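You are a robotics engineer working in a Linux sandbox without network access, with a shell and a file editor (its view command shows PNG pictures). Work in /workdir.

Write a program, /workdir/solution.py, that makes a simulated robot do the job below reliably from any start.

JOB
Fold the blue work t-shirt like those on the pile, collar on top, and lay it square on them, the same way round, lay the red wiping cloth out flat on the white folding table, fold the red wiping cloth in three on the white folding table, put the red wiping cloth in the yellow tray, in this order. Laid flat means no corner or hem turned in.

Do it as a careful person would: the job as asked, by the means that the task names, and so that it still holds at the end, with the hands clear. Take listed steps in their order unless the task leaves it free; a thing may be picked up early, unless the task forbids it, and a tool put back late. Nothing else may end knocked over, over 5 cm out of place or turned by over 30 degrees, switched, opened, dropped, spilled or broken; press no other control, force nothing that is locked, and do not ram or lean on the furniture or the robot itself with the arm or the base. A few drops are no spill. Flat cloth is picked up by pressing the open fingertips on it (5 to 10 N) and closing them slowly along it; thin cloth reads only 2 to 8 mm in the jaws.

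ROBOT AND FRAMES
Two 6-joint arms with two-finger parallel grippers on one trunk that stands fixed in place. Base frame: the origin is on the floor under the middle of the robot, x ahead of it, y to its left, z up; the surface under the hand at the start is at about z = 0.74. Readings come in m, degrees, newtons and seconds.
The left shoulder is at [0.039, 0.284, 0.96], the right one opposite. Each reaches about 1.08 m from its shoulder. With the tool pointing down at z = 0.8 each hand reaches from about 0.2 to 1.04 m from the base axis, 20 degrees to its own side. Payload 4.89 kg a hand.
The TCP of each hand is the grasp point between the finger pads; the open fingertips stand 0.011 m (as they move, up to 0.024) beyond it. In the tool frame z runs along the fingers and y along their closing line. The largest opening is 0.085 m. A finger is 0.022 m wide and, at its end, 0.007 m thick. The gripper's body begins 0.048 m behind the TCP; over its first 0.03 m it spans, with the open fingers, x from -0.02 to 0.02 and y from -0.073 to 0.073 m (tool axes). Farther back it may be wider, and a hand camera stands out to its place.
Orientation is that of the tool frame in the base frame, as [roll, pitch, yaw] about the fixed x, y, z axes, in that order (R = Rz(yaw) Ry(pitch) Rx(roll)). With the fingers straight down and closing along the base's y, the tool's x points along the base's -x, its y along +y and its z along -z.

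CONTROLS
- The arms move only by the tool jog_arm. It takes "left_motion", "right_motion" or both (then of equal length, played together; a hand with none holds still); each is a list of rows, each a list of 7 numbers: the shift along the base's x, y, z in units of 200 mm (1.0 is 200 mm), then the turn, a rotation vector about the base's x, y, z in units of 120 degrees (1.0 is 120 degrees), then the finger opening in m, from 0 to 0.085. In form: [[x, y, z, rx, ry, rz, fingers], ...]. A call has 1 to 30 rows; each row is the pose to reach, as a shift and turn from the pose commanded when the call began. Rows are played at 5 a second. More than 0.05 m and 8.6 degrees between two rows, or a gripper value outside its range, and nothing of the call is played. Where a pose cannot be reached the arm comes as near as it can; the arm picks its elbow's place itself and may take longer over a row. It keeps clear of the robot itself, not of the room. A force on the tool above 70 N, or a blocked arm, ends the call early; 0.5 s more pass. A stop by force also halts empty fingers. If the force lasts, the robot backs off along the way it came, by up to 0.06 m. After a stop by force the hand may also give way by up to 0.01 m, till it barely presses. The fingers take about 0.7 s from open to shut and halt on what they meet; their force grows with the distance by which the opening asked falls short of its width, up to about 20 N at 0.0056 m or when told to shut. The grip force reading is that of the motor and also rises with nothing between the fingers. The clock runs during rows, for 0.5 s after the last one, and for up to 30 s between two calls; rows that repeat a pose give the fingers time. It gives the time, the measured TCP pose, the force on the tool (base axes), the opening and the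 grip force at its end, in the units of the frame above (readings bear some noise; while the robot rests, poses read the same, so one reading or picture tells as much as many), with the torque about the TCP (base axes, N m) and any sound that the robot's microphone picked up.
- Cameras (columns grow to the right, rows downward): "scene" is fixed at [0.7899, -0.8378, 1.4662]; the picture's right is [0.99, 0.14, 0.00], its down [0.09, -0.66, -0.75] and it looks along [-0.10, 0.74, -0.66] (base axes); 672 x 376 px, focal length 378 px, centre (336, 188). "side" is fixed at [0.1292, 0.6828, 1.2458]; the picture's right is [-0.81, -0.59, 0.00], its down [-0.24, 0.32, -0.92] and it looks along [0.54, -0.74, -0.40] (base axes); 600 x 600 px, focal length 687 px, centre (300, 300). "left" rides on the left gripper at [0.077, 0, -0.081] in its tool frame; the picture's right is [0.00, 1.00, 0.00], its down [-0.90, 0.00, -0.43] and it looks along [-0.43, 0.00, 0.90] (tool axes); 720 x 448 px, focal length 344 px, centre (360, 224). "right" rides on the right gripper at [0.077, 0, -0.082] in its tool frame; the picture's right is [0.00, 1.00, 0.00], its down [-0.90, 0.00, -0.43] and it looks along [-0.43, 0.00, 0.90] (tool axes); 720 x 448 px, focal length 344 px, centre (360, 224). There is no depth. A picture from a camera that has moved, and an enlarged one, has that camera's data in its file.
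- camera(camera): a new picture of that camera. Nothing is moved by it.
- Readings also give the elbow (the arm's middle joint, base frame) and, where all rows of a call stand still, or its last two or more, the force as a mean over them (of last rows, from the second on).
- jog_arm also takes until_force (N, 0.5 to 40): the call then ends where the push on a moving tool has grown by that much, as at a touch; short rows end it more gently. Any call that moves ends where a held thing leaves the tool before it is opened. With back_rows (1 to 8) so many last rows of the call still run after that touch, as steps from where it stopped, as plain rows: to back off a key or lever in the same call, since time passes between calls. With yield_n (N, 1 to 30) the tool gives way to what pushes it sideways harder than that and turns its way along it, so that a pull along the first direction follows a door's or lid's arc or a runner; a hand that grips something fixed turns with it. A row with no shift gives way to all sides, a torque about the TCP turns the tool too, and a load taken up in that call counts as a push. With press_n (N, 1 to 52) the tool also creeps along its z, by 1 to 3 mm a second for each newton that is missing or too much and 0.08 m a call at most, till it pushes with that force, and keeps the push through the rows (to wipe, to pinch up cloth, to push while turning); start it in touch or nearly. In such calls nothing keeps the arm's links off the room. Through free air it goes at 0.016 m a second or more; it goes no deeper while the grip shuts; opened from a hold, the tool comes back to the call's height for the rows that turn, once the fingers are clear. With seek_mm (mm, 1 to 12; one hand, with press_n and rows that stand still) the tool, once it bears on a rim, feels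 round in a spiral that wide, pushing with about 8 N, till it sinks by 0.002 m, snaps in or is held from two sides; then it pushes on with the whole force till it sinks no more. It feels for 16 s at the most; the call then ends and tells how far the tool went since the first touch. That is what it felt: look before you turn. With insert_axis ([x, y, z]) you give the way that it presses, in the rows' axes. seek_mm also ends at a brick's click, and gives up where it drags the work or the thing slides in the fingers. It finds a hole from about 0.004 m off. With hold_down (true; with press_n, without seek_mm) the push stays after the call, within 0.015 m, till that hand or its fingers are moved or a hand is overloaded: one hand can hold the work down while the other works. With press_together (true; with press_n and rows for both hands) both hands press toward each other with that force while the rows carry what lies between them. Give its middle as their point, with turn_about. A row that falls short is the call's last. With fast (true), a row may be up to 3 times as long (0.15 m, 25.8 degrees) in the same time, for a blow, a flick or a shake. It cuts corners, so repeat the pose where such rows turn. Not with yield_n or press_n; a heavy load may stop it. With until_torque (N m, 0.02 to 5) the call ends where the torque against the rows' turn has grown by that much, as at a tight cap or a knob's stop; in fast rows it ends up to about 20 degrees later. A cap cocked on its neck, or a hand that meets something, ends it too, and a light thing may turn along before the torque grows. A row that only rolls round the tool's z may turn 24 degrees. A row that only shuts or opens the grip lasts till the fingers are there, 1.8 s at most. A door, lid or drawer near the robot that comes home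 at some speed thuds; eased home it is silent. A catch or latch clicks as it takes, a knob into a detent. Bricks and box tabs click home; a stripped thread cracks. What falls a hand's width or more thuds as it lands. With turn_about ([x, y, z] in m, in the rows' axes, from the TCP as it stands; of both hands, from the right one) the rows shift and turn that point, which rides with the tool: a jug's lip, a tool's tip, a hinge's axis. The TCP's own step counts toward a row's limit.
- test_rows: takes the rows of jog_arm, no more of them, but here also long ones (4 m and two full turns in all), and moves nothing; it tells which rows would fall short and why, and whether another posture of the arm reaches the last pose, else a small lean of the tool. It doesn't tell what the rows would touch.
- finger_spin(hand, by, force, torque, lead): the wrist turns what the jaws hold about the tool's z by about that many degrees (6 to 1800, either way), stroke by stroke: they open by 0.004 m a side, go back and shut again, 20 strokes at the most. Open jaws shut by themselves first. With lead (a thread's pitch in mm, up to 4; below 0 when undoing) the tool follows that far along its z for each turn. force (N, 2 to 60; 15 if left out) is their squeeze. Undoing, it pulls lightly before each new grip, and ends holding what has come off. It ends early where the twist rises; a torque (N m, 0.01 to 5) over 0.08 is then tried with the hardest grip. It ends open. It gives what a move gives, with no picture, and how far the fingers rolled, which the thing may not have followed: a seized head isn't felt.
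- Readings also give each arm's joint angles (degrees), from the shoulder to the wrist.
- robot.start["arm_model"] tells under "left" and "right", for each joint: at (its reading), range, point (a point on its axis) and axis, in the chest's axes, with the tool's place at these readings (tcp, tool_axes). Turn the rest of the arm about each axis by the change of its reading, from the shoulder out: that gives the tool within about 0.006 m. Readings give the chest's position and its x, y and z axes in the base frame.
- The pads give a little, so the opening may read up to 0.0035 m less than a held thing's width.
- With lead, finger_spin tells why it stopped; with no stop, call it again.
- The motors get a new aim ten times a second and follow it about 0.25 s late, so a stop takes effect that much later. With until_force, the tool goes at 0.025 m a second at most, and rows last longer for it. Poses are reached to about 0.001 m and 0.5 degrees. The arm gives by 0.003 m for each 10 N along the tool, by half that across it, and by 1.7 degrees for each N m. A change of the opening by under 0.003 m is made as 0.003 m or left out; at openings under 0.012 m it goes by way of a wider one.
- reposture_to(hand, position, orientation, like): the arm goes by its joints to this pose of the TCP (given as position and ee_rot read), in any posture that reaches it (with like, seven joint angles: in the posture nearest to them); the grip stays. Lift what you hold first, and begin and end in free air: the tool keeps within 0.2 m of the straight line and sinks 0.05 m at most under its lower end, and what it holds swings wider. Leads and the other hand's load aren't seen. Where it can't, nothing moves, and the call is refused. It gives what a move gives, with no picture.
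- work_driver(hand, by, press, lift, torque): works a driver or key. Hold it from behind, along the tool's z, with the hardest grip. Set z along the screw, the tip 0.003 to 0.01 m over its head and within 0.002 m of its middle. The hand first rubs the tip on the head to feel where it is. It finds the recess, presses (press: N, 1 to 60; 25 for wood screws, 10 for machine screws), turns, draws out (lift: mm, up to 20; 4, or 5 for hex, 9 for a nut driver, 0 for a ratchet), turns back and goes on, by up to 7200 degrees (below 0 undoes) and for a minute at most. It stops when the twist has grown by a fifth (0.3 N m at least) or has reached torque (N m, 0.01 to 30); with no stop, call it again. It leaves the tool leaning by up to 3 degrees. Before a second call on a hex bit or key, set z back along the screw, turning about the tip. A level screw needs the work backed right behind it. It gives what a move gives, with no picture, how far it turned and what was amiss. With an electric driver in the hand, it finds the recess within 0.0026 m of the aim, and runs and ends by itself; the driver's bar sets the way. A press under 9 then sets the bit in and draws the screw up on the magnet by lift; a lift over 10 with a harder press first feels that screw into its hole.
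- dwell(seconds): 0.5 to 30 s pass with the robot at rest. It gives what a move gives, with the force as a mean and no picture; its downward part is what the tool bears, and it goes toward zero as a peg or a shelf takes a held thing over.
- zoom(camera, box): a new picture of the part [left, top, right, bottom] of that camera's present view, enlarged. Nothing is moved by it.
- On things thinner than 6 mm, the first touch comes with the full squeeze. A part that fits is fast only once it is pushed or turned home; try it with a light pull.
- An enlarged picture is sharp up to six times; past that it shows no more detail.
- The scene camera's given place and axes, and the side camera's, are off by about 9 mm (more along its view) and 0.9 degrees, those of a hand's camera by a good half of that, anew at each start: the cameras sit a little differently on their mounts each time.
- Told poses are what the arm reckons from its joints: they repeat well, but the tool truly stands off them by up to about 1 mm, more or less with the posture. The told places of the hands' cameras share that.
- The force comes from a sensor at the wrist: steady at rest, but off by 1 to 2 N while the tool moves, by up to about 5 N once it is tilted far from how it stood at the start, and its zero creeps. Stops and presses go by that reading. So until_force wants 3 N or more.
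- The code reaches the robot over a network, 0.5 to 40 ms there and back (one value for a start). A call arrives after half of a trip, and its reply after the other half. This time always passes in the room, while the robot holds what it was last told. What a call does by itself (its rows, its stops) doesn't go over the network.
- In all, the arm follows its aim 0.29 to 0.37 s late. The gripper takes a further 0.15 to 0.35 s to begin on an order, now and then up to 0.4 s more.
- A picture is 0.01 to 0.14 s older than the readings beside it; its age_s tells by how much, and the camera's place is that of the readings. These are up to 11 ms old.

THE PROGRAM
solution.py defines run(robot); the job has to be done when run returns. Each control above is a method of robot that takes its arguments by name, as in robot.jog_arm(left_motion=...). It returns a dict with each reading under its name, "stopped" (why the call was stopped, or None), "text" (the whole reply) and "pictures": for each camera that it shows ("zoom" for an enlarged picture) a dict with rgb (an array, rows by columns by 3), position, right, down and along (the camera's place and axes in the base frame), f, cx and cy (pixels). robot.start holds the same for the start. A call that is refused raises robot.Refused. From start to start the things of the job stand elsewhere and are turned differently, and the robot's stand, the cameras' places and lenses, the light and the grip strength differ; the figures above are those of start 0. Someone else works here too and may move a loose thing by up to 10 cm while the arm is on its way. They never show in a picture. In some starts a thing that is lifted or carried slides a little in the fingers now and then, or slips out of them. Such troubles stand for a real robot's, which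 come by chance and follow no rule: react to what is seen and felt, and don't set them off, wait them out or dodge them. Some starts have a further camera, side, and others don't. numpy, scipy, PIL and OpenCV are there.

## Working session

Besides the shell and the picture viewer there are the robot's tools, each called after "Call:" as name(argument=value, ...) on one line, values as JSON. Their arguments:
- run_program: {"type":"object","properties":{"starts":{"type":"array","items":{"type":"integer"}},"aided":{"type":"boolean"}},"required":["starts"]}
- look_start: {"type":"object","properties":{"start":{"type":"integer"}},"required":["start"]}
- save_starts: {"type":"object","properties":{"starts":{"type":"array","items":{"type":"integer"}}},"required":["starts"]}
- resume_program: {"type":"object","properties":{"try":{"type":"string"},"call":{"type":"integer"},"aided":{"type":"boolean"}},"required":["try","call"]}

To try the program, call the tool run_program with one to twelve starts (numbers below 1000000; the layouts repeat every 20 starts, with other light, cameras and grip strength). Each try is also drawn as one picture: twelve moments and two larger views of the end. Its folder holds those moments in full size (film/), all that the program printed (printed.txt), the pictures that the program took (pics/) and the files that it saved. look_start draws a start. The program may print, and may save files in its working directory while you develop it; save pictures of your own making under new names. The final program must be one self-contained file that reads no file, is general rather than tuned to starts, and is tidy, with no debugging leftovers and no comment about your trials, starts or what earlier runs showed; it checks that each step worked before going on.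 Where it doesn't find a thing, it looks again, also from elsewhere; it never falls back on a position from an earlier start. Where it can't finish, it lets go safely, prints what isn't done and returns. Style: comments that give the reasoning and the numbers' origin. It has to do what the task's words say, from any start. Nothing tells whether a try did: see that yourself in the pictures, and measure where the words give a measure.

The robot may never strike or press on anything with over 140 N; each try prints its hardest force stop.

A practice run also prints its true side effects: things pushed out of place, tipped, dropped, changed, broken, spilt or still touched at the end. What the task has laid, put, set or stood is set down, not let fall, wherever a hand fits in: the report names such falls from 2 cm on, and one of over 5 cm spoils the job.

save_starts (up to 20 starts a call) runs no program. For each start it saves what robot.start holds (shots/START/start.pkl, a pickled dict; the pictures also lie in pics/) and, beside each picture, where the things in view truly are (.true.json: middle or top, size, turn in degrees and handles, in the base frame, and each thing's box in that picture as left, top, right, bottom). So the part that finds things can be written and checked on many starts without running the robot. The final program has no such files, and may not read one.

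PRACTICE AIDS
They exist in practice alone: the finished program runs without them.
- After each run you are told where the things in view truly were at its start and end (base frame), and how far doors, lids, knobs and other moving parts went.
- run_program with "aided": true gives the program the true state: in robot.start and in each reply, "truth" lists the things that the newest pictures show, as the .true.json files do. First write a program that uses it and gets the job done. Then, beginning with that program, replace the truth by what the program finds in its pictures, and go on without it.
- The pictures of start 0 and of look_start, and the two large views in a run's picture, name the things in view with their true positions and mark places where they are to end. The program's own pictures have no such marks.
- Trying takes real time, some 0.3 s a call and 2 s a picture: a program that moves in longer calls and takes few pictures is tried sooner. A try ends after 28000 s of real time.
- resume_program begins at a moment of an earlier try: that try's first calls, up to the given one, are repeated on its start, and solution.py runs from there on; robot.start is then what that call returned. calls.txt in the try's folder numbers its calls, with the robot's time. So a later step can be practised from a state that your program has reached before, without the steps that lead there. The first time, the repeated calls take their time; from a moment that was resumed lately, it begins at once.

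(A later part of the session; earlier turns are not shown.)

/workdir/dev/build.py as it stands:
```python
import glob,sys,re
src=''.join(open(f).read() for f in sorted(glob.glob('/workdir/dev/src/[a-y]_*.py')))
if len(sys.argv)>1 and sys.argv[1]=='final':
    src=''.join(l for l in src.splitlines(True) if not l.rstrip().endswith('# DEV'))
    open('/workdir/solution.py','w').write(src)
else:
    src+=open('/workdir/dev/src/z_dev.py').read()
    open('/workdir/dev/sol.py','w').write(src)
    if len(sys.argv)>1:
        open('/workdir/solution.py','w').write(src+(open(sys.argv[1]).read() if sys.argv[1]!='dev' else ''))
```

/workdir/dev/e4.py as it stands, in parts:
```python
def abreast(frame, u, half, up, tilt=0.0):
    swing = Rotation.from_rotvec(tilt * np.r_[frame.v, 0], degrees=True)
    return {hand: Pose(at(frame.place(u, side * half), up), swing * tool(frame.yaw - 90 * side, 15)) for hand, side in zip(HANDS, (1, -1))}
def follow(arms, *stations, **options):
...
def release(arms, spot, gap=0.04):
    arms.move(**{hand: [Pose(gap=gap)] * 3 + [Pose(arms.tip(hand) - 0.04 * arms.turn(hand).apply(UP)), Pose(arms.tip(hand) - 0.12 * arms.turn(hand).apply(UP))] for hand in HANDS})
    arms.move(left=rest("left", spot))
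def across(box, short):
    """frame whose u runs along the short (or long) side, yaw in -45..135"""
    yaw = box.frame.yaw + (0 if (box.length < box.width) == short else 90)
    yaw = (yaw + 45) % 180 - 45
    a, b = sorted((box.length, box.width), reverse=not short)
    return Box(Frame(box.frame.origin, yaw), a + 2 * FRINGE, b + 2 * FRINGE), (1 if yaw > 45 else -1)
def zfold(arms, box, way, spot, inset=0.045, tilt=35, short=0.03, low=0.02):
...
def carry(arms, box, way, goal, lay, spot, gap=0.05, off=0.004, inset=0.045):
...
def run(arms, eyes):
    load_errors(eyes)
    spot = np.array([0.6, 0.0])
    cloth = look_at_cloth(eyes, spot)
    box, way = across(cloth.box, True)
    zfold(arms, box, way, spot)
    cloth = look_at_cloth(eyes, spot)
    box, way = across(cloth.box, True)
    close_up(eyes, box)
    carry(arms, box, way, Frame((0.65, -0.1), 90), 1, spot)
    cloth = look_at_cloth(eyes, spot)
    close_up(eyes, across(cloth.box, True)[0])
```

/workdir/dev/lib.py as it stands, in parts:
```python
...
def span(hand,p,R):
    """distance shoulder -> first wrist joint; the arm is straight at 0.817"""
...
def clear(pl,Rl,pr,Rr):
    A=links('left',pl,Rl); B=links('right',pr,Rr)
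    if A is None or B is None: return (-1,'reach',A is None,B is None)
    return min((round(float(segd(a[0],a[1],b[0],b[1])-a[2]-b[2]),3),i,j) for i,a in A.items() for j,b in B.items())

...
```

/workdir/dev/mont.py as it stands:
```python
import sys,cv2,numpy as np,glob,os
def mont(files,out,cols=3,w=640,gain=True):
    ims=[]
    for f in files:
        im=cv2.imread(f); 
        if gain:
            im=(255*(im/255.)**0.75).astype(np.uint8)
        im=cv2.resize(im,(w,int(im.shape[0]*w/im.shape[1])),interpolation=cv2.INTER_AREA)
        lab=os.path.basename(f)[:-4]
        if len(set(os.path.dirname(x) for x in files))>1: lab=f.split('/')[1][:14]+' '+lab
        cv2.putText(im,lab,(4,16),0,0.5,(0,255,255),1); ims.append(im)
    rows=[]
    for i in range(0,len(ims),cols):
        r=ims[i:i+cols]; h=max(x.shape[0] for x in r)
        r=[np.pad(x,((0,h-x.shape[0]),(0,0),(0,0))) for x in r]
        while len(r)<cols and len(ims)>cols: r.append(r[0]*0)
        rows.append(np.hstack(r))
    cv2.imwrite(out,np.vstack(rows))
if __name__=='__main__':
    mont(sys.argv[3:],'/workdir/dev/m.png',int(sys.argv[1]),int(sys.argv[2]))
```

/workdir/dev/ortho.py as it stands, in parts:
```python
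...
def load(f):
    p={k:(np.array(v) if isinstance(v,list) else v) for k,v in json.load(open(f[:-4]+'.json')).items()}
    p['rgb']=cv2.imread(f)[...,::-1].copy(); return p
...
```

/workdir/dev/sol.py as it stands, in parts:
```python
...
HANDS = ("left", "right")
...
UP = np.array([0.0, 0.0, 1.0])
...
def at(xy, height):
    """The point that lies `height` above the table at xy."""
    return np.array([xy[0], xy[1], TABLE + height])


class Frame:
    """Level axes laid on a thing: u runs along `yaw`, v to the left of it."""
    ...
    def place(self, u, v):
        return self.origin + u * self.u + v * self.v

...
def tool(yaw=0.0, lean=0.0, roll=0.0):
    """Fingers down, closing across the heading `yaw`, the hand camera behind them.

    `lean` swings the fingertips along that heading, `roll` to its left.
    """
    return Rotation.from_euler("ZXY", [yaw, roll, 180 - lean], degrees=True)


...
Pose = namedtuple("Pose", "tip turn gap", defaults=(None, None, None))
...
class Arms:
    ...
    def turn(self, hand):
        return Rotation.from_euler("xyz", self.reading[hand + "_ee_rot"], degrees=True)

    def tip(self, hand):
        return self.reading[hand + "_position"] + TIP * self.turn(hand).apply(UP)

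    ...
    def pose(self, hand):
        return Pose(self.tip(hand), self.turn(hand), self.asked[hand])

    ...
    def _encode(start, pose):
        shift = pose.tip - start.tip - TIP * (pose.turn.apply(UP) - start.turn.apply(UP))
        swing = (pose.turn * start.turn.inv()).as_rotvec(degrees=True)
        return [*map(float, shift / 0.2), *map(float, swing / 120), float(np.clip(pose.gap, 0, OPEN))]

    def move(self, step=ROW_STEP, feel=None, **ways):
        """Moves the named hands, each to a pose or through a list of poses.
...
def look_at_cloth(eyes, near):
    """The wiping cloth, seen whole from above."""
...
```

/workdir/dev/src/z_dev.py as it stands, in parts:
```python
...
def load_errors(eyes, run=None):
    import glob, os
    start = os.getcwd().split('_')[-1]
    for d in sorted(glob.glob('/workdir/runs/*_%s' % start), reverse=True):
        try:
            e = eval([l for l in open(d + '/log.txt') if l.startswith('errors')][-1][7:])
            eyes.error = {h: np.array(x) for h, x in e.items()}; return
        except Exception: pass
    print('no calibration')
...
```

View /workdir/dev/m.png

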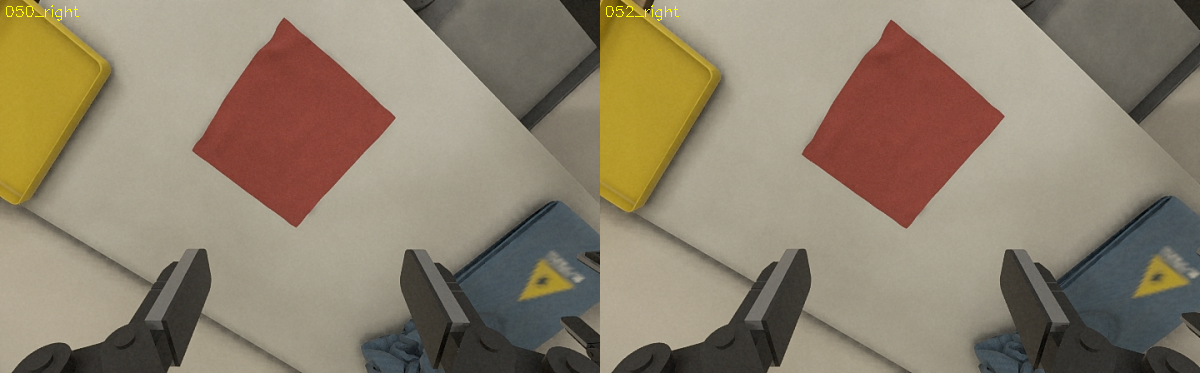

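```bash
cd /workdir; python3 - <<'EOF'
s=open('dev/e4.py').read()
s=s.replace("tool(frame.yaw - 90 * side, 15))","tool(frame.yaw - 90 * side, 12 - 20 * side * frame.v[0]))")
s=s.replace("(1 if yaw > 45 else -1)","-1")
s=s.replace("Frame((0.65, -0.1), 90), 1, spot)\n    cloth = look_at_cloth(eyes, spot)","Frame((0.72, -0.15), 90), 1, spot)\n    cloth = look_at_cloth(eyes, np.array([0.72,-0.15]))")
open('dev/e4.py','w').write(s)
EOF
python3 dev/build.py dev/e4.py
cat > dev/t_pair.py <<'EOF'
import sys; sys.path.insert(0,'/workdir/dev'); sys.path.insert(0,'/workdir')
import numpy as np, lib, solution as S
def ev(p):
    a=[]
    for h in S.HANDS: a+=[p[h].tip-0.0245*p[h].turn.apply([0,0,1]),p[h].turn]
    return '%.2f/%.2f/%.2f'%(lib.span('left',*a[:2]),lib.span('right',*a[2:]),lib.clear(*a)[0])
print('fold')
for c in ((0.55,0),(0.62,0),(0.62,0.11),(0.68,0.11)):
  for yaw in (-45,0,45,90,110,135):
    f=S.Frame(c,yaw)
    print(c,yaw,*[ev(S.abreast(f,u,0.105,up,t)) for u,up,t in ((0.045,0.15,0),(0.045,0,0),(-0.1,0.02,-35),(-0.17,0.12,-35))],sep='\t')
print('tray')
for c,yaw,lay in (((0.78,-0.27),90,1),((0.72,-0.27),90,1),((0.72,-0.35),90,1),((0.7,-0.2),90,1),((0.883,-0.418),90,1),((0.72,-0.25),0,-1),((0.72,-0.35),0,-1),((0.8,-0.25),0,-1)):
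    f=S.Frame(c,yaw)
    print(c,yaw,*[ev(S.abreast(f,lay*u,0.105,up,lay*t)) for u,up,t in ((-0.045,0.13,15),(-0.045,0.13,35),(0.02,0.02,35),(0.09,0.12,35))],sep='\t')
EOF
python3 dev/t_pair.py
```

```text
fold
(0.55, 0)	-45	0.62/0.34/0.16	0.59/0.32/0.16	0.31/0.36/0.16	0.25/0.39/0.14
(0.55, 0)	0	0.51/0.51/0.16	0.48/0.48/0.16	0.25/0.25/0.16	0.21/0.21/0.16
(0.55, 0)	45	0.34/0.62/0.16	0.32/0.59/0.16	0.36/0.31/0.16	0.39/0.25/0.14
(0.55, 0)	90	0.35/0.64/0.13	0.34/0.62/0.13	0.58/0.47/0.10	0.66/0.46/0.05
(0.55, 0)	110	0.43/0.64/0.12	0.41/0.62/0.12	0.70/0.56/0.08	0.78/0.59/0.06
(0.55, 0)	135	0.54/0.66/0.02	0.51/0.63/0.02	0.81/0.69/0.02	0.89/0.74/-1.00
(0.62, 0)	-45	0.68/0.40/0.16	0.65/0.38/0.16	0.38/0.39/0.16	0.32/0.41/0.16
(0.62, 0)	0	0.58/0.58/0.16	0.55/0.55/0.16	0.31/0.31/0.16	0.25/0.25/0.16
(0.62, 0)	45	0.40/0.68/0.16	0.38/0.65/0.16	0.39/0.38/0.16	0.41/0.32/0.16
(0.62, 0)	90	0.40/0.69/0.12	0.38/0.67/0.12	0.61/0.54/0.11	0.68/0.53/0.08
(0.62, 0)	110	0.47/0.70/0.10	0.45/0.67/0.12	0.73/0.63/0.08	0.81/0.65/0.04
(0.62, 0)	135	0.57/0.71/0.00	0.55/0.68/0.04	0.85/0.76/-1.00	0.93/0.81/-1.00
(0.62, 0.11)	-45	0.63/0.46/0.16	0.60/0.45/0.16	0.34/0.49/0.15	0.29/0.51/0.07
(0.62, 0.11)	0	0.54/0.62/0.16	0.51/0.60/0.16	0.24/0.39/0.16	0.18/0.34/0.16
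(0.62, 0.11)	45	0.36/0.74/0.16	0.34/0.71/0.16	0.30/0.43/0.16	0.31/0.36/0.16
(0.62, 0.11)	90	0.32/0.76/0.13	0.31/0.74/0.13	0.51/0.58/0.12	0.58/0.56/0.12
(0.62, 0.11)	110	0.38/0.77/0.10	0.36/0.75/0.12	0.63/0.67/0.09	0.71/0.68/0.05
(0.62, 0.11)	135	0.48/0.78/-0.00	0.46/0.76/0.03	0.76/0.80/-0.02	0.84/0.84/-1.00
(0.68, 0.11)	-45	0.69/0.51/0.16	0.66/0.49/0.16	0.40/0.52/0.16	0.36/0.54/0.11
(0.68, 0.11)	0	0.60/0.67/0.16	0.57/0.65/0.16	0.30/0.43/0.16	0.23/0.38/0.16
(0.68, 0.11)	45	0.42/0.79/0.16	0.40/0.76/0.16	0.34/0.48/0.16	0.34/0.42/0.16
(0.68, 0.11)	90	0.37/0.81/0.13	0.36/0.79/0.13	0.54/0.63/0.12	0.61/0.62/0.12
(0.68, 0.11)	110	0.42/0.81/0.08	0.41/0.79/0.10	0.66/0.73/0.07	0.74/0.74/0.03
(0.68, 0.11)	135	0.52/0.82/-1.00	0.50/0.80/-0.00	0.80/0.86/-1.00	0.88/0.90/-1.00
tray
(0.78, -0.27)	90	0.73/0.71/0.06	0.69/0.73/0.08	0.64/0.74/0.11	0.58/0.78/0.10
(0.72, -0.27)	90	0.70/0.65/0.08	0.65/0.67/0.10	0.60/0.68/0.11	0.54/0.73/0.12
(0.72, -0.35)	90	0.77/0.64/0.06	0.72/0.65/0.08	0.67/0.66/0.11	0.61/0.69/0.11
(0.7, -0.2)	90	0.63/0.66/0.10	0.58/0.68/0.12	0.54/0.70/0.12	0.48/0.75/0.12
(0.883, -0.418)	90	0.92/0.80/-1.00	0.87/0.80/-1.00	0.82/0.80/-1.00	0.77/0.82/-1.00
(0.72, -0.25)	0	0.72/0.54/0.16	0.66/0.46/0.16	0.62/0.39/0.16	0.57/0.32/0.16
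(0.72, -0.35)	0	0.79/0.55/0.16	0.74/0.46/0.16	0.69/0.39/0.16	0.65/0.33/0.16
(0.8, -0.25)	0	0.79/0.62/0.16	0.73/0.54/0.16	0.67/0.47/0.16	0.62/0.40/0.16
```

Call:
resume_program(try="021_start14", call=35, aided=true)

```text
start 14: the program ran to its end; ended at 109 s after 7 calls; force stops 0; side effects: none; picture: runs/025_start14/film.png
truly, at the start (base frame, m): blue work t-shirt middle [0.718, 0.16, 0.742], its own corners (two of the hem, then the upper outer ends) [[0.351, 0.409, 0.742], [0.351, -0.089, 0.742], [0.901, -0.202, 0.741], [0.9, 0.522, 0.741]], the middle of its top edge [1.031, 0.16, 0.742], 100% lying open; red wiping cloth middle [0.583, -0.209, 0.756], its own corners [[0.522, -0.156, 0.741], [0.476, -0.246, 0.741], [0.714, -0.249, 0.741], [0.579, -0.102, 0.741]], 34% lying open; white folding table top [0.705, 0.163, 0.74], turned 90.0 degrees; wiper tray top [0.883, -0.418, 0.744], turned 87.0 degrees; yellow tray middle [0.883, -0.418, 0.755], turned 87.0 degrees; green lead middle [0.571, -0.61, 0.743]; green plug middle [0.461, -0.578, 0.747], turned 90.0 degrees; folded blue t-shirt middle [0.555, 0.613, 0.769], turned -89.0 degrees
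truly, at the end (base frame, m): blue work t-shirt middle [0.825, 0.559, 0.786], its own corners (two of the hem, then the upper outer ends) [[0.789, 0.525, 0.742], [0.86, 0.623, 0.742], [0.852, 0.587, 0.745], [0.769, 0.679, 0.743]], the middle of its top edge [0.884, 0.542, 0.745], 13% lying open; red wiping cloth middle [0.61, -0.084, 0.744], its own corners [[0.455, -0.05, 0.755], [0.469, -0.133, 0.741], [0.759, -0.121, 0.741], [0.745, -0.023, 0.75]], 37% lying open; white folding table top [0.705, 0.163, 0.74], turned 90.0 degrees; wiper tray top [0.883, -0.418, 0.744], turned 87.0 degrees; yellow tray middle [0.883, -0.418, 0.755], turned 87.0 degrees; green plug middle [0.461, -0.578, 0.747], turned 90.0 degrees
cloth [ 0.613 -0.002] area 0.0766 box -0.5 0.296 0.266 fill 0.974 shade 0.9370545 corners 1.0 1.2 1.3 1.6
run:1028 | zfold:1007 | release:993 | move:153 Interrupted('a pose was out of reach')
```

```bash
cd /workdir; d=$(ls -d runs/025*); grep -v "TRUTH [bf]" $d/log.txt | cut -c1-200; python3 dev/mont.py 3 600 $(ls $d/pics/*.png | tail -5)
```

```text
 90.2 real   1 rows  2 r [ 0.592 -0.005  1.167] err 0.001 F [0.3, 0.4, 0.5] gap 0.0832   
   TRUTH red wipin centre [0.612, -0.001, 0.741] own_corners [[0.465, 0.131, 0.741], [0.467, -0.13, 0.741], [0.757, -0.129, 0.742], [0.759, 0.131, 0.741]] corners [[0.465, 0.131, 0.741], [0.467, -0.13
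cloth [ 0.613 -0.002] area 0.0766 box -0.5 0.296 0.266 fill 0.974 shade 0.9370545 corners 1.0 1.2 1.3 1.6
 95.4 real   4 rows 21 l [0.51  0.044 0.775] err 0.001 F [0.9, -0.2, -0.6] gap 0.0612 r [0.72  0.042 0.771] err 0.001 F [-0.1, 0.3, 0.2] gap 0.0605   
 96.5 real   1 rows  2 l [0.511 0.044 0.746] err 0.001 F [1.0, 0.2, -0.3] gap 0.0612 r [0.72  0.042 0.74 ] err 0.001 F [0.1, 0.4, 0.2] gap 0.0605   
103.4 real  21 rows  3 l [0.511 0.044 0.745] err 0.001 F [0.5, 1.1, 8.2] gap 0.0036 r [0.719 0.042 0.742] err 0.002 F [-1.1, -0.2, 7.2] gap 0.0032 {'press_n': 7, 'insert_axis': [0, 0, -1]}  
106.3 real  16 rows 11 l [ 0.504 -0.1    0.756] err 0.004 F [1.7, -0.5, -0.4] gap 0.0032 r [ 0.719 -0.102  0.757] err 0.003 F [-1.4, 0.5, -1.6] gap 0.0029   
109.0 real   6 rows  6 l [ 0.44  -0.156  0.84 ] err 0.001 F [1.7, -0.5, -0.2] gap 0.0404 r [ 0.705 -0.156  0.838] err 0.022 F [-0.9, 0.2, -1.8] gap 0.0396   
errors {'left': [0.0047, 0.00105, -0.00373, 0.01523, 0.00262, 0.00296], 'right': [0.00061, -0.00787, -0.00629, 0.0078, 0.01566, -0.00238]}
```

View /workdir/dev/m.png

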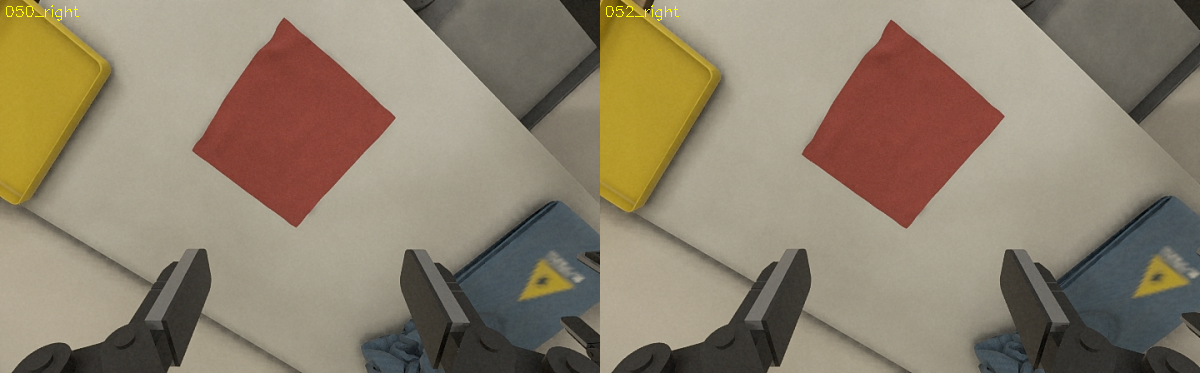

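```bash
cd /workdir; cat > dev/e5.py <<'EOF'
def abreast(frame, u, half, up, tilt=0.0, a=12, b=20):
    swing = Rotation.from_rotvec(tilt * np.r_[frame.v, 0], degrees=True)
    return {hand: Pose(at(frame.place(u, side * half), up), swing * tool(frame.yaw - 90 * side, a - b * side * frame.v[0]), 0.04) for hand, side in zip(HANDS, (1, -1))}
def test(arms, stations):
    m = {h + '_motion': [arms._encode(arms.pose(h), s[h]) for s in stations] for h in HANDS}
    t = arms.robot.test_rows(**m)['text']
    return 'ok' if 'every row is in reach' in t and len(t) < 60 else t[:330].replace('\n', ' ')
@guarded
def run(arms, eyes):
    f0 = Frame((0.6, 0), 0)
    arms.move(**abreast(f0, 0, 0.11, 0.2))
    for name, c, yaw, way in (('C', (0.61, 0), 90, -1), ('C', (0.61, 0.08), 90, -1), ('A', (0.61, 0), 90, 1), ('B', (0.61, 0), -90, -1), ('B', (0.61, 0.08), -90, -1), ('Atray', (0.75, -0.33), 90, 1), ('Atray', (0.68, -0.33), 90, 1)):
        f = Frame(c, yaw); mid = Frame(c, yaw / 2)
        for a, b in ((12, 20), (20, 12), (12, 5)):
            st = [abreast(mid, 0, 0.105, 0.2, 0, a, b)] + [abreast(f, way * u, 0.105, up, way * t, a, b) for u, up, t in (((-0.045, 0.15, 0), (-0.045, 0, 0), (0.1, 0.02, 35), (0.125, 0.06, 35), (0.125, 0.14, 35)) if name != 'Atray' else ((0.02, 0.15, 15), (0.1, 0.02, 35), (0.125, 0.06, 35), (0.125, 0.14, 35)))]
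            print(name, c, a, b, test(arms, st))
EOF
python3 dev/build.py dev/e5.py
```

```text
(no output)
```

Call:
resume_program(try="021_start14", call=35, aided=true)

```text
start 14: the program ran to its end; ended at 92 s after 22 calls; force stops 0; side effects: none; picture: runs/026_start14/film.png
truly, at the start (base frame, m): blue work t-shirt middle [0.718, 0.16, 0.742], its own corners (two of the hem, then the upper outer ends) [[0.351, 0.409, 0.742], [0.351, -0.089, 0.742], [0.901, -0.202, 0.741], [0.9, 0.522, 0.741]], the middle of its top edge [1.031, 0.16, 0.742], 100% lying open; red wiping cloth middle [0.583, -0.209, 0.756], its own corners [[0.522, -0.156, 0.741], [0.476, -0.246, 0.741], [0.714, -0.249, 0.741], [0.579, -0.102, 0.741]], 34% lying open; white folding table top [0.705, 0.163, 0.74], turned 90.0 degrees; wiper tray top [0.883, -0.418, 0.744], turned 87.0 degrees; yellow tray middle [0.883, -0.418, 0.755], turned 87.0 degrees; green lead middle [0.571, -0.61, 0.743]; green plug middle [0.461, -0.578, 0.747], turned 90.0 degrees; folded blue t-shirt middle [0.555, 0.613, 0.769], turned -89.0 degrees
truly, at the end (base frame, m): blue work t-shirt middle [0.825, 0.559, 0.786], its own corners (two of the hem, then the upper outer ends) [[0.789, 0.525, 0.742], [0.86, 0.623, 0.742], [0.852, 0.587, 0.745], [0.769, 0.679, 0.743]], the middle of its top edge [0.884, 0.542, 0.745], 13% lying open; red wiping cloth middle [0.612, -0.001, 0.741], its own corners [[0.465, 0.131, 0.741], [0.467, -0.13, 0.741], [0.757, -0.129, 0.742], [0.759, 0.131, 0.741]], 99% lying open; white folding table top [0.705, 0.163, 0.74], turned 90.0 degrees; wiper tray top [0.883, -0.418, 0.744], turned 87.0 degrees
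 joint 3 at its end (1 is at the shoulder); short by 0.024 m and 0.0 degrees; no clear posture reaches the last pose from here)
A (0.61, 0) 20 12 right hand would fall short: row 4, 5, 6 (row 4: joint 3 at its end (1 is at the shoulder); short by 0.039 m and 10.0 degrees; no clear posture reaches the last pose from here)
A (0.61, 0) 12 5 right hand would fall short: row 4, 5, 6 (row 4: joint 3 at its end (1 is at the shoulder); short by 0.036 m and 9.0 degrees; no clear posture reaches the last pose from here)
B (0.61, 0) 12 20 ok
B (0.61, 0) 20 12 left hand would fall short: row 4, 5, 6 (row 4: joint 6 at its end (1 is at the shoulder); short by 0.031 m and 7.0 degrees; another posture of the arm reaches the last pose)
B (0.61, 0) 12 5 left hand would fall short: row 4, 5, 6 (row 4: joint 6 at its end (1 is at the shoulder); short by 0.028 m and 6.0 degrees; another posture of the arm reaches the last pose)
B (0.61, 0.08) 12 20 left hand would fall short: row 4, 5, 6 (row 4: joint 6 at its end (1 is at the shoulder); short by 0.023 m and 5.0 degrees; another posture of the arm reaches the last pose)
B (0.61, 0.08) 20 12 left hand would fall short: row 4, 5, 6 (row 4: joint 6 at its end (1 is at the shoulder); short by 0.066 m and 15.0 degrees; another posture of the arm reaches the last pose)
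B (0.61, 0.08) 12 5 left hand would fall short: row 4, 5, 6 (row 4: joint 6 at its end (1 is at the shoulder); short by 0.065 m and 15.0 degrees; another posture of the arm reaches the last pose) right hand would fall short: row 6 (row 6: the arm would meet the other arm; short by 0.006 m and 0.0 degrees; no clear posture reaches the last pose from
Atray (0.75, -0.33) 12 20 right hand would fall short: row 2 (row 2: joint 6 at its end (1 is at the shoulder); short by 0.005 m and 4.0 degrees; another posture of the arm reaches the last pose)
Atray (0.75, -0.33) 20 12 left hand would fall short: row 2 (row 2: the arm would meet the other arm; short by 0.008 m and 4.0 degrees; no clear posture reaches the last pose from here; it does with the tool turned by [-13.0, -5.0, -7.0] degrees about the base axes) right hand would fall short: row 2, 5 (row 2: the arm would meet the other arm; short by 
Atray (0.75, -0.33) 12 5 ok
Atray (0.68, -0.33) 12 20 right hand would fall short: row 2 (row 2: joint 6 at its end (1 is at the shoulder); short by 0.005 m and 3.0 degrees; another posture of the arm reaches the last pose)
Atray (0.68, -0.33) 20 12 ok
Atray (0.68, -0.33) 12 5 ok
```

```bash
cd /workdir; head -9 runs/026_start14/printed.txt | cut -c1-420; python3 - <<'EOF'
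import pickle
s=pickle.load(open('shots/0/start.pkl','rb'))
for h in ('left','right'):
    m=s['arm_model'][h]
    print(h,{k:v for k,v in m.items() if k!='joints'} if isinstance(m,dict) else '')
    for j in (m['joints'] if 'joints' in m else []): print(j)
EOF
```

```text
C (0.61, 0) 12 20 ok
C (0.61, 0) 20 12 right hand would fall short: row 4, 5, 6 (row 4: joint 6 at its end (1 is at the shoulder); short by 0.029 m and 6.0 degrees; another posture of the arm reaches the last pose)
C (0.61, 0) 12 5 right hand would fall short: row 4, 5, 6 (row 4: joint 6 at its end (1 is at the shoulder); short by 0.023 m and 5.0 degrees; another posture of the arm reaches the last pose)
C (0.61, 0.08) 12 20 ok
C (0.61, 0.08) 20 12 ok
C (0.61, 0.08) 12 5 ok
A (0.61, 0) 12 20 right hand would fall short: row 5, 6 (row 5: joint 3 at its end (1 is at the shoulder); short by 0.024 m and 0.0 degrees; no clear posture reaches the last pose from here)
A (0.61, 0) 20 12 right hand would fall short: row 4, 5, 6 (row 4: joint 3 at its end (1 is at the shoulder); short by 0.039 m and 10.0 degrees; no clear posture reaches the last pose from here)
A (0.61, 0) 12 5 right hand would fall short: row 4, 5, 6 (row 4: joint 3 at its end (1 is at the shoulder); short by 0.036 m and 9.0 degrees; no clear posture reaches the last pose from here)
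left {'at': [8.55, -0.43, 0.0, 100.5, 100.13, 89.94, 8.55], 'range': [[-170.0, 170.0], [-95.0, 112.0], [0.0, 0.0], [2.0, 164.0], [-66.0, 273.0], [-170.0, 170.0], [-175.0, 175.0]], 'point': [[0.06, 0.42, 0.0], [0.0395, 0.2835, 0.0], [0.0395, 0.2835, 0.0], [0.0558, 0.4136, 0.425], [0.4375, 0.3561, 0.3564], [0.4186, 0.2306, 0.3564], [0.5175, 0.2156, 0.2565]], 'axis': [[0.0, 0.0, -1.0], [0.1487, 0.9889, 0.0], [0.0, 0.0, 0.0], [0.1487, 0.9889, 0.0], [-0.1487, -0.9889, 0.0], [0.9889, -0.1487, 0.001], [-0.0008, 0.0012, 1.0]], 'slides': [False, False, False, False, False, False, False], 'tcp': [0.5176, 0.2154, 0.1145], 'tool_axes': [[-1.0, 0.0001, -0.0008], [0.0001, 1.0, -0.0012], [0.0008, -0.0012, -1.0]]}
right {'at': [2.9, 4.2, 0.0, 107.95, 112.21, 90.0, 2.94], 'range': [[-170.0, 170.0], [-95.0, 112.0], [0.0, 0.0], [2.0, 164.0], [-66.0, 273.0], [-170.0, 170.0], [-175.0, 175.0]], 'point': [[0.06, -0.42, 0.0], [0.053, -0.2822, 0.0], [0.053, -0.2822, 0.0], [0.0907, -0.4114, 0.4239], [0.4533, -0.3931, 0.276], [0.4469, -0.2662, 0.276], [0.5469, -0.2612, 0.1761]], 'axis': [[0.0, 0.0, 1.0], [-0.0506, 0.9987, 0.0], [0.0, 0.0, 0.0], [-0.0506, 0.9987, 0.0], [0.0506, -0.9987, 0.0], [-0.9987, -0.0506, -0.001], [0.001, 0.0001, -1.0]], 'slides': [False, False, False, False, False, False, False], 'tcp': [0.547, -0.2612, 0.0341], 'tool_axes': [[-1.0, 0.0008, -0.001], [0.0008, 1.0, 0.0001], [0.001, 0.0001, -1.0]]}
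```

```bash
cd /workdir; python3 - <<'EOF'
s=open('dev/e4.py').read()
s=s.replace("tool(frame.yaw - 90 * side, 12 - 20 * side * frame.v[0]))","tool(frame.yaw - 90, 12 * side - 20 * frame.v[0]))")
s=s.replace("Pose(arms.tip(hand) - 0.12 * arms.turn(hand).apply(UP))]","Pose(arms.tip(hand) - 0.04 * arms.turn(hand).apply(UP) + 0.08 * UP)]")
open('dev/e4.py','w').write(s)
EOF
python3 dev/build.py dev/e4.py
```

```text
(no output)
```

Call:
resume_program(try="021_start14", call=35, aided=true)

```text
start 14: the program ran to its end; ended at 148 s after 27 calls; force stops 0; side effects: none; picture: runs/027_start14/film.png
truly, at the start (base frame, m): blue work t-shirt middle [0.718, 0.16, 0.742], its own corners (two of the hem, then the upper outer ends) [[0.351, 0.409, 0.742], [0.351, -0.089, 0.742], [0.901, -0.202, 0.741], [0.9, 0.522, 0.741]], the middle of its top edge [1.031, 0.16, 0.742], 100% lying open; red wiping cloth middle [0.583, -0.209, 0.756], its own corners [[0.522, -0.156, 0.741], [0.476, -0.246, 0.741], [0.714, -0.249, 0.741], [0.579, -0.102, 0.741]], 34% lying open; white folding table top [0.705, 0.163, 0.74], turned 90.0 degrees; wiper tray top [0.883, -0.418, 0.744], turned 87.0 degrees; yellow tray middle [0.883, -0.418, 0.755], turned 87.0 degrees; green lead middle [0.571, -0.61, 0.743]; green plug middle [0.461, -0.578, 0.747], turned 90.0 degrees; folded blue t-shirt middle [0.555, 0.613, 0.769], turned -89.0 degrees
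truly, at the end (base frame, m): blue work t-shirt middle [0.825, 0.559, 0.786], its own corners (two of the hem, then the upper outer ends) [[0.789, 0.525, 0.742], [0.86, 0.623, 0.742], [0.852, 0.587, 0.745], [0.769, 0.679, 0.743]], the middle of its top edge [0.884, 0.542, 0.745], 13% lying open; red wiping cloth middle [0.73, -0.152, 0.748], its own corners [[0.596, -0.172, 0.741], [0.647, -0.295, 0.743], [0.847, -0.149, 0.751], [0.865, -0.12, 0.746]], 57% lying open; white folding table top [0.705, 0.163, 0.74], turned 90.0 degrees; wiper tray top [0.883, -0.418, 0.744], turned 87.0 degrees; folded blue t-shirt middle [0.555, 0.613, 0.769], turned -89.0 degrees; folded blue t-shirt middle [0.56, 0.619, 0.75], turned -92.0 degrees; green plug middle [0.461, -0.578, 0.747], turned 90.0 degrees; green lead middle [0.571, -0.61, 0.743]; yellow tray middle [0.883, -0.418, 0.755], turned 87.0 degrees
cloth [0.611 0.007] area 0.0753 box 0. 0.292 0.264 fill 0.977 shade 0.93715435 corners 0.9 1.2 1.2 1.7
cloth [ 0.612 -0.073] area 0.0272 box 5.25 0.296 0.1 fill 0.916 shade 0.7221167 corners 0.9 1.2 1.9 2.7
cloth [ 0.737 -0.152] area 0.0423 box 18.5 0.286 0.193 fill 0.766 shade 0.7245058 corners 1.2 1.2 1.5 7.5
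```

```bash
cd /workdir; d=$(ls -d runs/027*); grep -v "TRUTH [bf]" $d/log.txt | cut -c1-200; python3 dev/mont.py 3 600 $(ls $d/pics/*.png | tail -5)
```

```text
 90.2 real   1 rows  2 r [ 0.592 -0.005  1.167] err 0.001 F [0.3, 0.4, 0.5] gap 0.0832   
   TRUTH red wipin centre [0.612, -0.001, 0.741] own_corners [[0.465, 0.131, 0.741], [0.467, -0.13, 0.741], [0.757, -0.129, 0.742], [0.759, 0.131, 0.741]] corners [[0.465, 0.131, 0.741], [0.467, -0.13
cloth [0.611 0.007] area 0.0753 box 0. 0.292 0.264 fill 0.977 shade 0.93715435 corners 0.9 1.2 1.2 1.7
 93.4 real   2 rows 11 l [0.51  0.052 0.775] err 0.001 F [1.0, 0.0, -0.1] gap 0.0601 r [0.716 0.052 0.771] err 0.001 F [0.5, 0.1, -0.5] gap 0.0601   
 94.5 real   1 rows  2 l [0.51  0.052 0.746] err 0.001 F [0.9, -0.4, -0.5] gap 0.0601 r [0.716 0.052 0.74 ] err 0.001 F [0.2, 0.3, 0.1] gap 0.0601   
101.2 real  14 rows  3 l [0.511 0.051 0.747] err 0.001 F [-0.2, 0.9, 7.9] gap 0.0032 r [0.716 0.052 0.742] err 0.003 F [-0.9, 0.9, 6.9] gap 0.0023 {'press_n': 7, 'insert_axis': [0, 0, -1]}  
104.3 real  10 rows 11 l [ 0.505 -0.089  0.756] err 0.004 F [2.3, -0.6, -0.2] gap 0.0029 r [ 0.715 -0.091  0.756] err 0.004 F [-2.1, 0.5, -1.8] gap 0.0023   
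106.8 real   5 rows  6 l [ 0.484 -0.109  0.864] err 0.000 F [1.5, -0.8, -0.9] gap 0.0396 r [ 0.71  -0.113  0.868] err 0.001 F [-1.1, 0.3, -1.8] gap 0.0404   
109.7 real   2 rows 11 l [0.5  0.34 0.99] err 0.000 F [0.7, -0.5, 0.3] gap 0.0848   
112.2 real   1 rows  9 r [ 0.592 -0.006  1.168] err 0.001 F [0.4, -0.2, -0.1] gap 0.0852   
   TRUTH red wipin centre [0.61, -0.077, 0.746] own_corners [[0.473, -0.041, 0.741], [0.466, -0.131, 0.742], [0.755, -0.116, 0.741], [0.756, -0.04, 0.753]] corners [[0.473, -0.041, 0.741], [0.466, -0.
cloth [ 0.612 -0.073] area 0.0272 box 5.25 0.296 0.1 fill 0.916 shade 0.7221167 corners 0.9 1.2 1.9 2.7
115.4 real   2 rows 11 r [ 0.404 -0.092  0.8  ] err 0.001 F [0.0, 0.6, -0.4] gap 0.0852   
116.8 real   2 rows  3 r [ 0.403 -0.092  0.899] err 0.000 F [0.1, 0.2, -1.4] gap 0.0852   
120.3 real   2 rows 14 l [ 0.512 -0.114  0.781] err 0.000 F [1.0, -0.3, -0.4] gap 0.0504 r [ 0.723 -0.095  0.776] err 0.001 F [0.2, 0.1, -0.2] gap 0.0501   
121.5 real   1 rows  2 l [ 0.512 -0.114  0.751] err 0.001 F [1.1, -0.5, 0.0] gap 0.0508 r [ 0.721 -0.096  0.746] err 0.001 F [-0.2, 0.1, 0.0] gap 0.0501   
128.6 real  23 rows  3 l [ 0.512 -0.115  0.748] err 0.003 F [1.2, -1.3, 7.4] gap 0.0048 r [ 0.721 -0.095  0.743] err 0.003 F [-2.9, 1.0, 7.4] gap 0.0036 {'press_n': 7, 'insert_axis': [0, 0, -1]}  
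130.7 real   7 rows  7 l [ 0.503 -0.052  0.873] err 0.004 F [0.9, -0.3, -0.2] gap 0.0020 r [ 0.716 -0.034  0.873] err 0.004 F [-0.3, -0.1, -0.5] gap 0.0032   
132.8 real   7 rows  7 l [ 0.614 -0.203  0.876] err 0.001 F [0.8, -0.2, -0.3] gap 0.0020 r [ 0.827 -0.203  0.876] err 0.001 F [0.1, 0.2, -0.2] gap 0.0032   
135.4 real  12 rows  9 l [ 0.612 -0.122  0.761] err 0.001 F [0.7, -0.1, 0.0] gap 0.0020 r [ 0.827 -0.121  0.76 ] err 0.001 F [1.2, 1.0, 1.2] gap 0.0032   
137.9 real   7 rows  6 l [ 0.592 -0.103  0.868] err 0.001 F [0.6, -0.2, -1.1] gap 0.0400 r [ 0.821 -0.099  0.873] err 0.001 F [1.2, 1.2, 0.8] gap 0.0404   
140.8 real   3 rows 11 l [0.499 0.34  0.99 ] err 0.001 F [0.4, -0.4, 0.2] gap 0.0852   
143.3 real   2 rows  9 r [ 0.69  -0.162  1.171] err 0.000 F [0.5, 0.1, -0.4] gap 0.0852   
   TRUTH red wipin centre [0.73, -0.152, 0.748] own_corners [[0.596, -0.172, 0.741], [0.647, -0.295, 0.743], [0.847, -0.149, 0.751], [0.865, -0.12, 0.746]] corners [[0.572, -0.111, 0.741], [0.647, -0.
cloth [ 0.737 -0.152] area 0.0423 box 18.5 0.286 0.193 fill 0.766 shade 0.7245058 corners 1.2 1.2 1.5 7.5
146.3 real   3 rows 10 r [ 0.538 -0.218  0.8  ] err 0.000 F [0.0, 0.3, -0.7] gap 0.0852   
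   TRUTH yellow tr centre [0.883, -0.418, 0.755] yaw 87.0
147.7 real   2 rows  3 r [ 0.538 -0.218  0.9  ] err 0.000 F [-0.3, 0.7, -1.2] gap 0.0852   
errors {'left': [0.0, 0.0, 0.0, 0.0, 0.0, 0.0], 'right': [0.0, 0.0, 0.0, 0.0, 0.0, 0.0]}
```

View /workdir/dev/m.png

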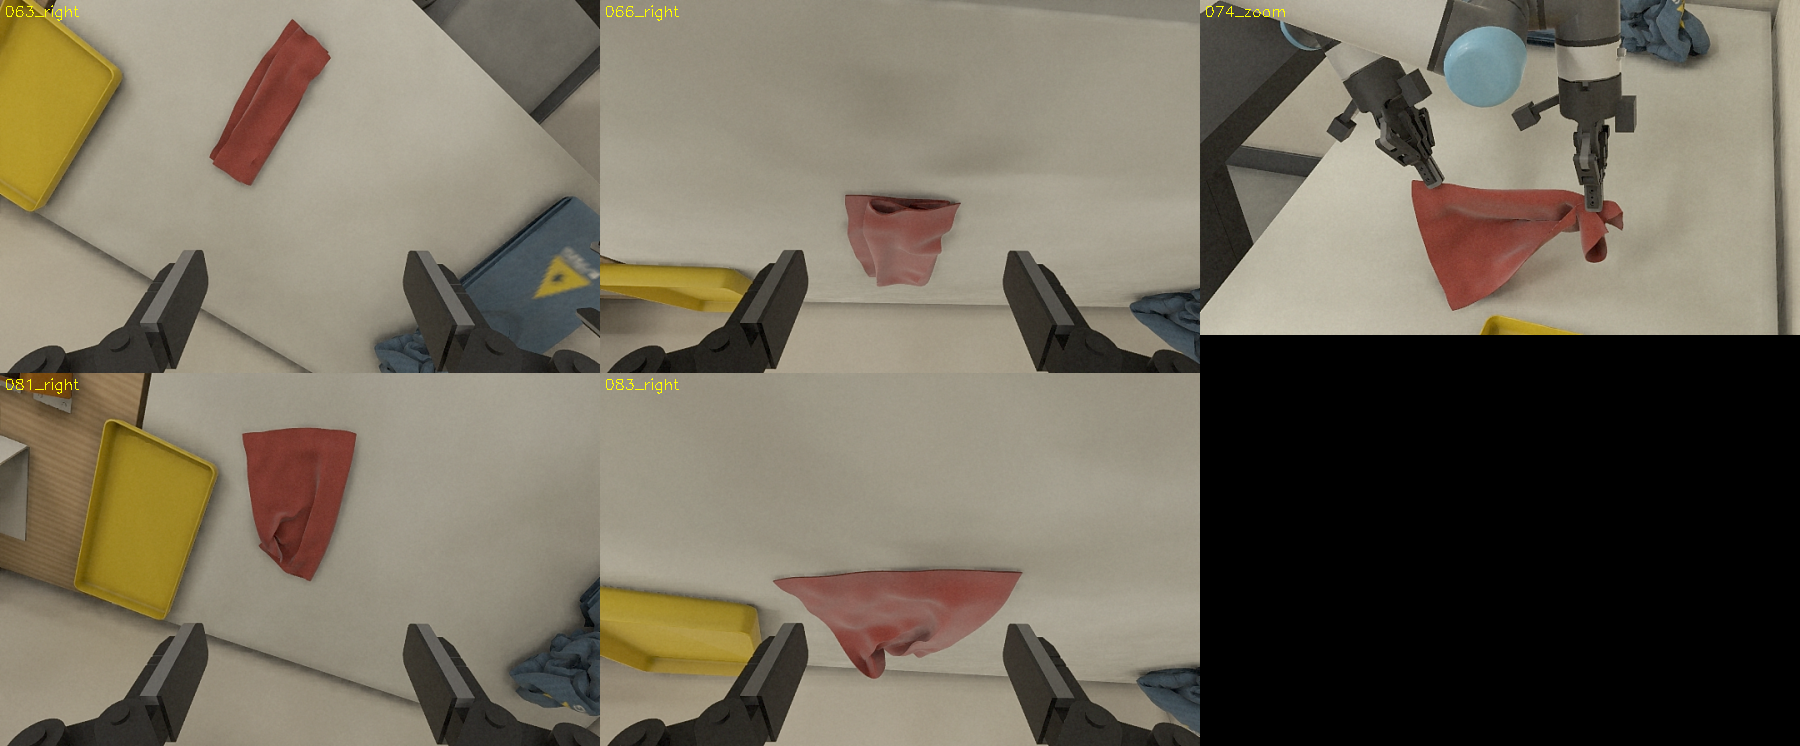

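```bash
cd /workdir; python3 - <<'EOF'
s=open('dev/src/z_dev.py').read()
s=s.replace("            eyes.error = {h: np.array(x) for h, x in e.items()}; return","            if any(e['left']): eyes.error = {h: np.array(x) for h, x in e.items()}; return")
open('dev/src/z_dev.py','w').write(s)
s=open('dev/e4.py').read()
s=s.replace("12 * side - 20 * frame.v[0]","10 * side - 7 * frame.v[0]")
s=s.replace("carry(arms, box, way, Frame","carry(arms, box, -way, Frame")
open('dev/e4.py','w').write(s)
EOF
python3 dev/build.py dev/e4.py
```

```text
(no output)
```

Call:
resume_program(try="021_start14", call=35, aided=true)

```text
start 14: the program ran to its end; ended at 137 s after 21 calls; force stops 0; side effects: none; picture: runs/028_start14/film.png
truly, at the start (base frame, m): blue work t-shirt middle [0.718, 0.16, 0.742], its own corners (two of the hem, then the upper outer ends) [[0.351, 0.409, 0.742], [0.351, -0.089, 0.742], [0.901, -0.202, 0.741], [0.9, 0.522, 0.741]], the middle of its top edge [1.031, 0.16, 0.742], 100% lying open; red wiping cloth middle [0.583, -0.209, 0.756], its own corners [[0.522, -0.156, 0.741], [0.476, -0.246, 0.741], [0.714, -0.249, 0.741], [0.579, -0.102, 0.741]], 34% lying open; white folding table top [0.705, 0.163, 0.74], turned 90.0 degrees; wiper tray top [0.883, -0.418, 0.744], turned 87.0 degrees; yellow tray middle [0.883, -0.418, 0.755], turned 87.0 degrees; green lead middle [0.571, -0.61, 0.743]; green plug middle [0.461, -0.578, 0.747], turned 90.0 degrees; folded blue t-shirt middle [0.555, 0.613, 0.769], turned -89.0 degrees
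truly, at the end (base frame, m): blue work t-shirt middle [0.825, 0.559, 0.786], its own corners (two of the hem, then the upper outer ends) [[0.789, 0.525, 0.742], [0.86, 0.623, 0.742], [0.852, 0.587, 0.745], [0.769, 0.679, 0.743]], the middle of its top edge [0.884, 0.542, 0.745], 13% lying open; red wiping cloth middle [0.699, -0.146, 0.751], its own corners [[0.564, -0.107, 0.741], [0.56, -0.161, 0.752], [0.826, -0.172, 0.741], [0.85, -0.1, 0.746]], 34% lying open; white folding table top [0.705, 0.163, 0.74], turned 90.0 degrees; wiper tray top [0.883, -0.418, 0.744], turned 87.0 degrees; yellow tray middle [0.883, -0.418, 0.755], turned 87.0 degrees
cloth [ 0.613 -0.002] area 0.0766 box -0.5 0.296 0.266 fill 0.974 shade 0.9370545 corners 1.0 1.2 1.3 1.6
cloth [ 0.619 -0.078] area 0.0257 box 3. 0.305 0.094 fill 0.9 shade 0.7355076 corners 3.3 4.0 4.1 4.3
run:1032 | carry:1021 | release:993 | move:153 Interrupted('a pose was out of reach')
```

```bash
cd /workdir; d=$(ls -d runs/028*); grep -v "TRUTH [bf]" $d/log.txt | cut -c1-200 | grep -v "rows 1[01]"; python3 dev/mont.py 3 600 $(ls $d/pics/*.png | tail -5)
```

```text
 90.2 real   1 rows  2 r [ 0.592 -0.005  1.167] err 0.001 F [0.3, 0.4, 0.5] gap 0.0832   
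   TRUTH red wipin centre [0.612, -0.001, 0.741] own_corners [[0.465, 0.131, 0.741], [0.467, -0.13, 0.741], [0.757, -0.129, 0.742], [0.759, 0.131, 0.741]] corners [[0.465, 0.131, 0.741], [0.467, -0.13
cloth [ 0.613 -0.002] area 0.0766 box -0.5 0.296 0.266 fill 0.974 shade 0.9370545 corners 1.0 1.2 1.3 1.6
 94.5 real   1 rows  2 l [0.509 0.044 0.742] err 0.001 F [0.6, -0.4, 0.0] gap 0.0601 r [0.718 0.041 0.739] err 0.001 F [-0.1, 0.2, 0.0] gap 0.0601   
101.2 real  24 rows  3 l [0.51  0.043 0.744] err 0.002 F [0.2, 0.8, 6.8] gap 0.0092 r [0.719 0.042 0.742] err 0.003 F [0.1, -0.9, 7.1] gap 0.0032 {'press_n': 7, 'insert_axis': [0, 0, -1]}  
106.8 real   7 rows  6 l [ 0.492 -0.12   0.868] err 0.001 F [1.3, -0.7, -0.3] gap 0.0400 r [ 0.72  -0.124  0.869] err 0.001 F [-1.1, 0.1, -1.7] gap 0.0400   
112.2 real   2 rows  9 r [ 0.593 -0.006  1.167] err 0.001 F [0.4, -0.3, 0.1] gap 0.0852   
   TRUTH red wipin centre [0.618, -0.079, 0.747] own_corners [[0.464, -0.058, 0.757], [0.483, -0.129, 0.742], [0.772, -0.1, 0.741], [0.751, -0.026, 0.744]] corners [[0.464, -0.058, 0.757], [0.483, -0.
cloth [ 0.619 -0.078] area 0.0257 box 3. 0.305 0.094 fill 0.9 shade 0.7355076 corners 3.3 4.0 4.1 4.3
116.8 real   2 rows  3 r [ 0.409 -0.089  0.9  ] err 0.001 F [-0.1, 0.5, -0.9] gap 0.0852   
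120.0 real   2 rows 12 l [ 0.507 -0.055  0.777] err 0.001 F [0.8, -0.6, -0.2] gap 0.0501 r [ 0.728 -0.043  0.775] err 0.001 F [0.2, -0.2, 0.5] gap 0.0501   
121.1 real   2 rows  2 l [ 0.508 -0.055  0.748] err 0.000 F [0.7, -0.4, 0.3] gap 0.0501 r [ 0.727 -0.043  0.744] err 0.001 F [0.3, 0.1, 0.1] gap 0.0501   
128.2 real  23 rows  3 l [ 0.509 -0.055  0.745] err 0.002 F [-0.3, 0.9, 7.1] gap 0.0029 r [ 0.727 -0.043  0.743] err 0.002 F [0.0, -0.5, 7.3] gap 0.0032 {'press_n': 7, 'insert_axis': [0, 0, -1]}  
130.1 real   6 rows  6 l [ 0.508 -0.113  0.866] err 0.003 F [0.6, -0.2, -0.5] gap 0.0029 r [ 0.731 -0.102  0.866] err 0.004 F [-0.1, 0.1, -0.1] gap 0.0032   
132.0 real   5 rows  5 l [ 0.609 -0.199  0.869] err 0.001 F [0.9, 0.0, -0.3] gap 0.0029 r [ 0.832 -0.2    0.869] err 0.001 F [0.0, 0.1, 0.2] gap 0.0029   
134.6 real   9 rows  8 l [ 0.608 -0.125  0.761] err 0.001 F [0.4, -0.5, -0.1] gap 0.0029 r [ 0.832 -0.125  0.761] err 0.001 F [1.4, 0.2, 1.6] gap 0.0029   
136.9 real   5 rows  6 l [ 0.596 -0.104  0.832] err 0.040 F [0.3, -0.1, -0.6] gap 0.0396 r [ 0.833 -0.102  0.823] err 0.050 F [0.7, 1.0, 1.0] gap 0.0400   
errors {'left': [0.0047, 0.00105, -0.00373, 0.01523, 0.00262, 0.00296], 'right': [0.00061, -0.00787, -0.00629, 0.0078, 0.01566, -0.00238]}
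```

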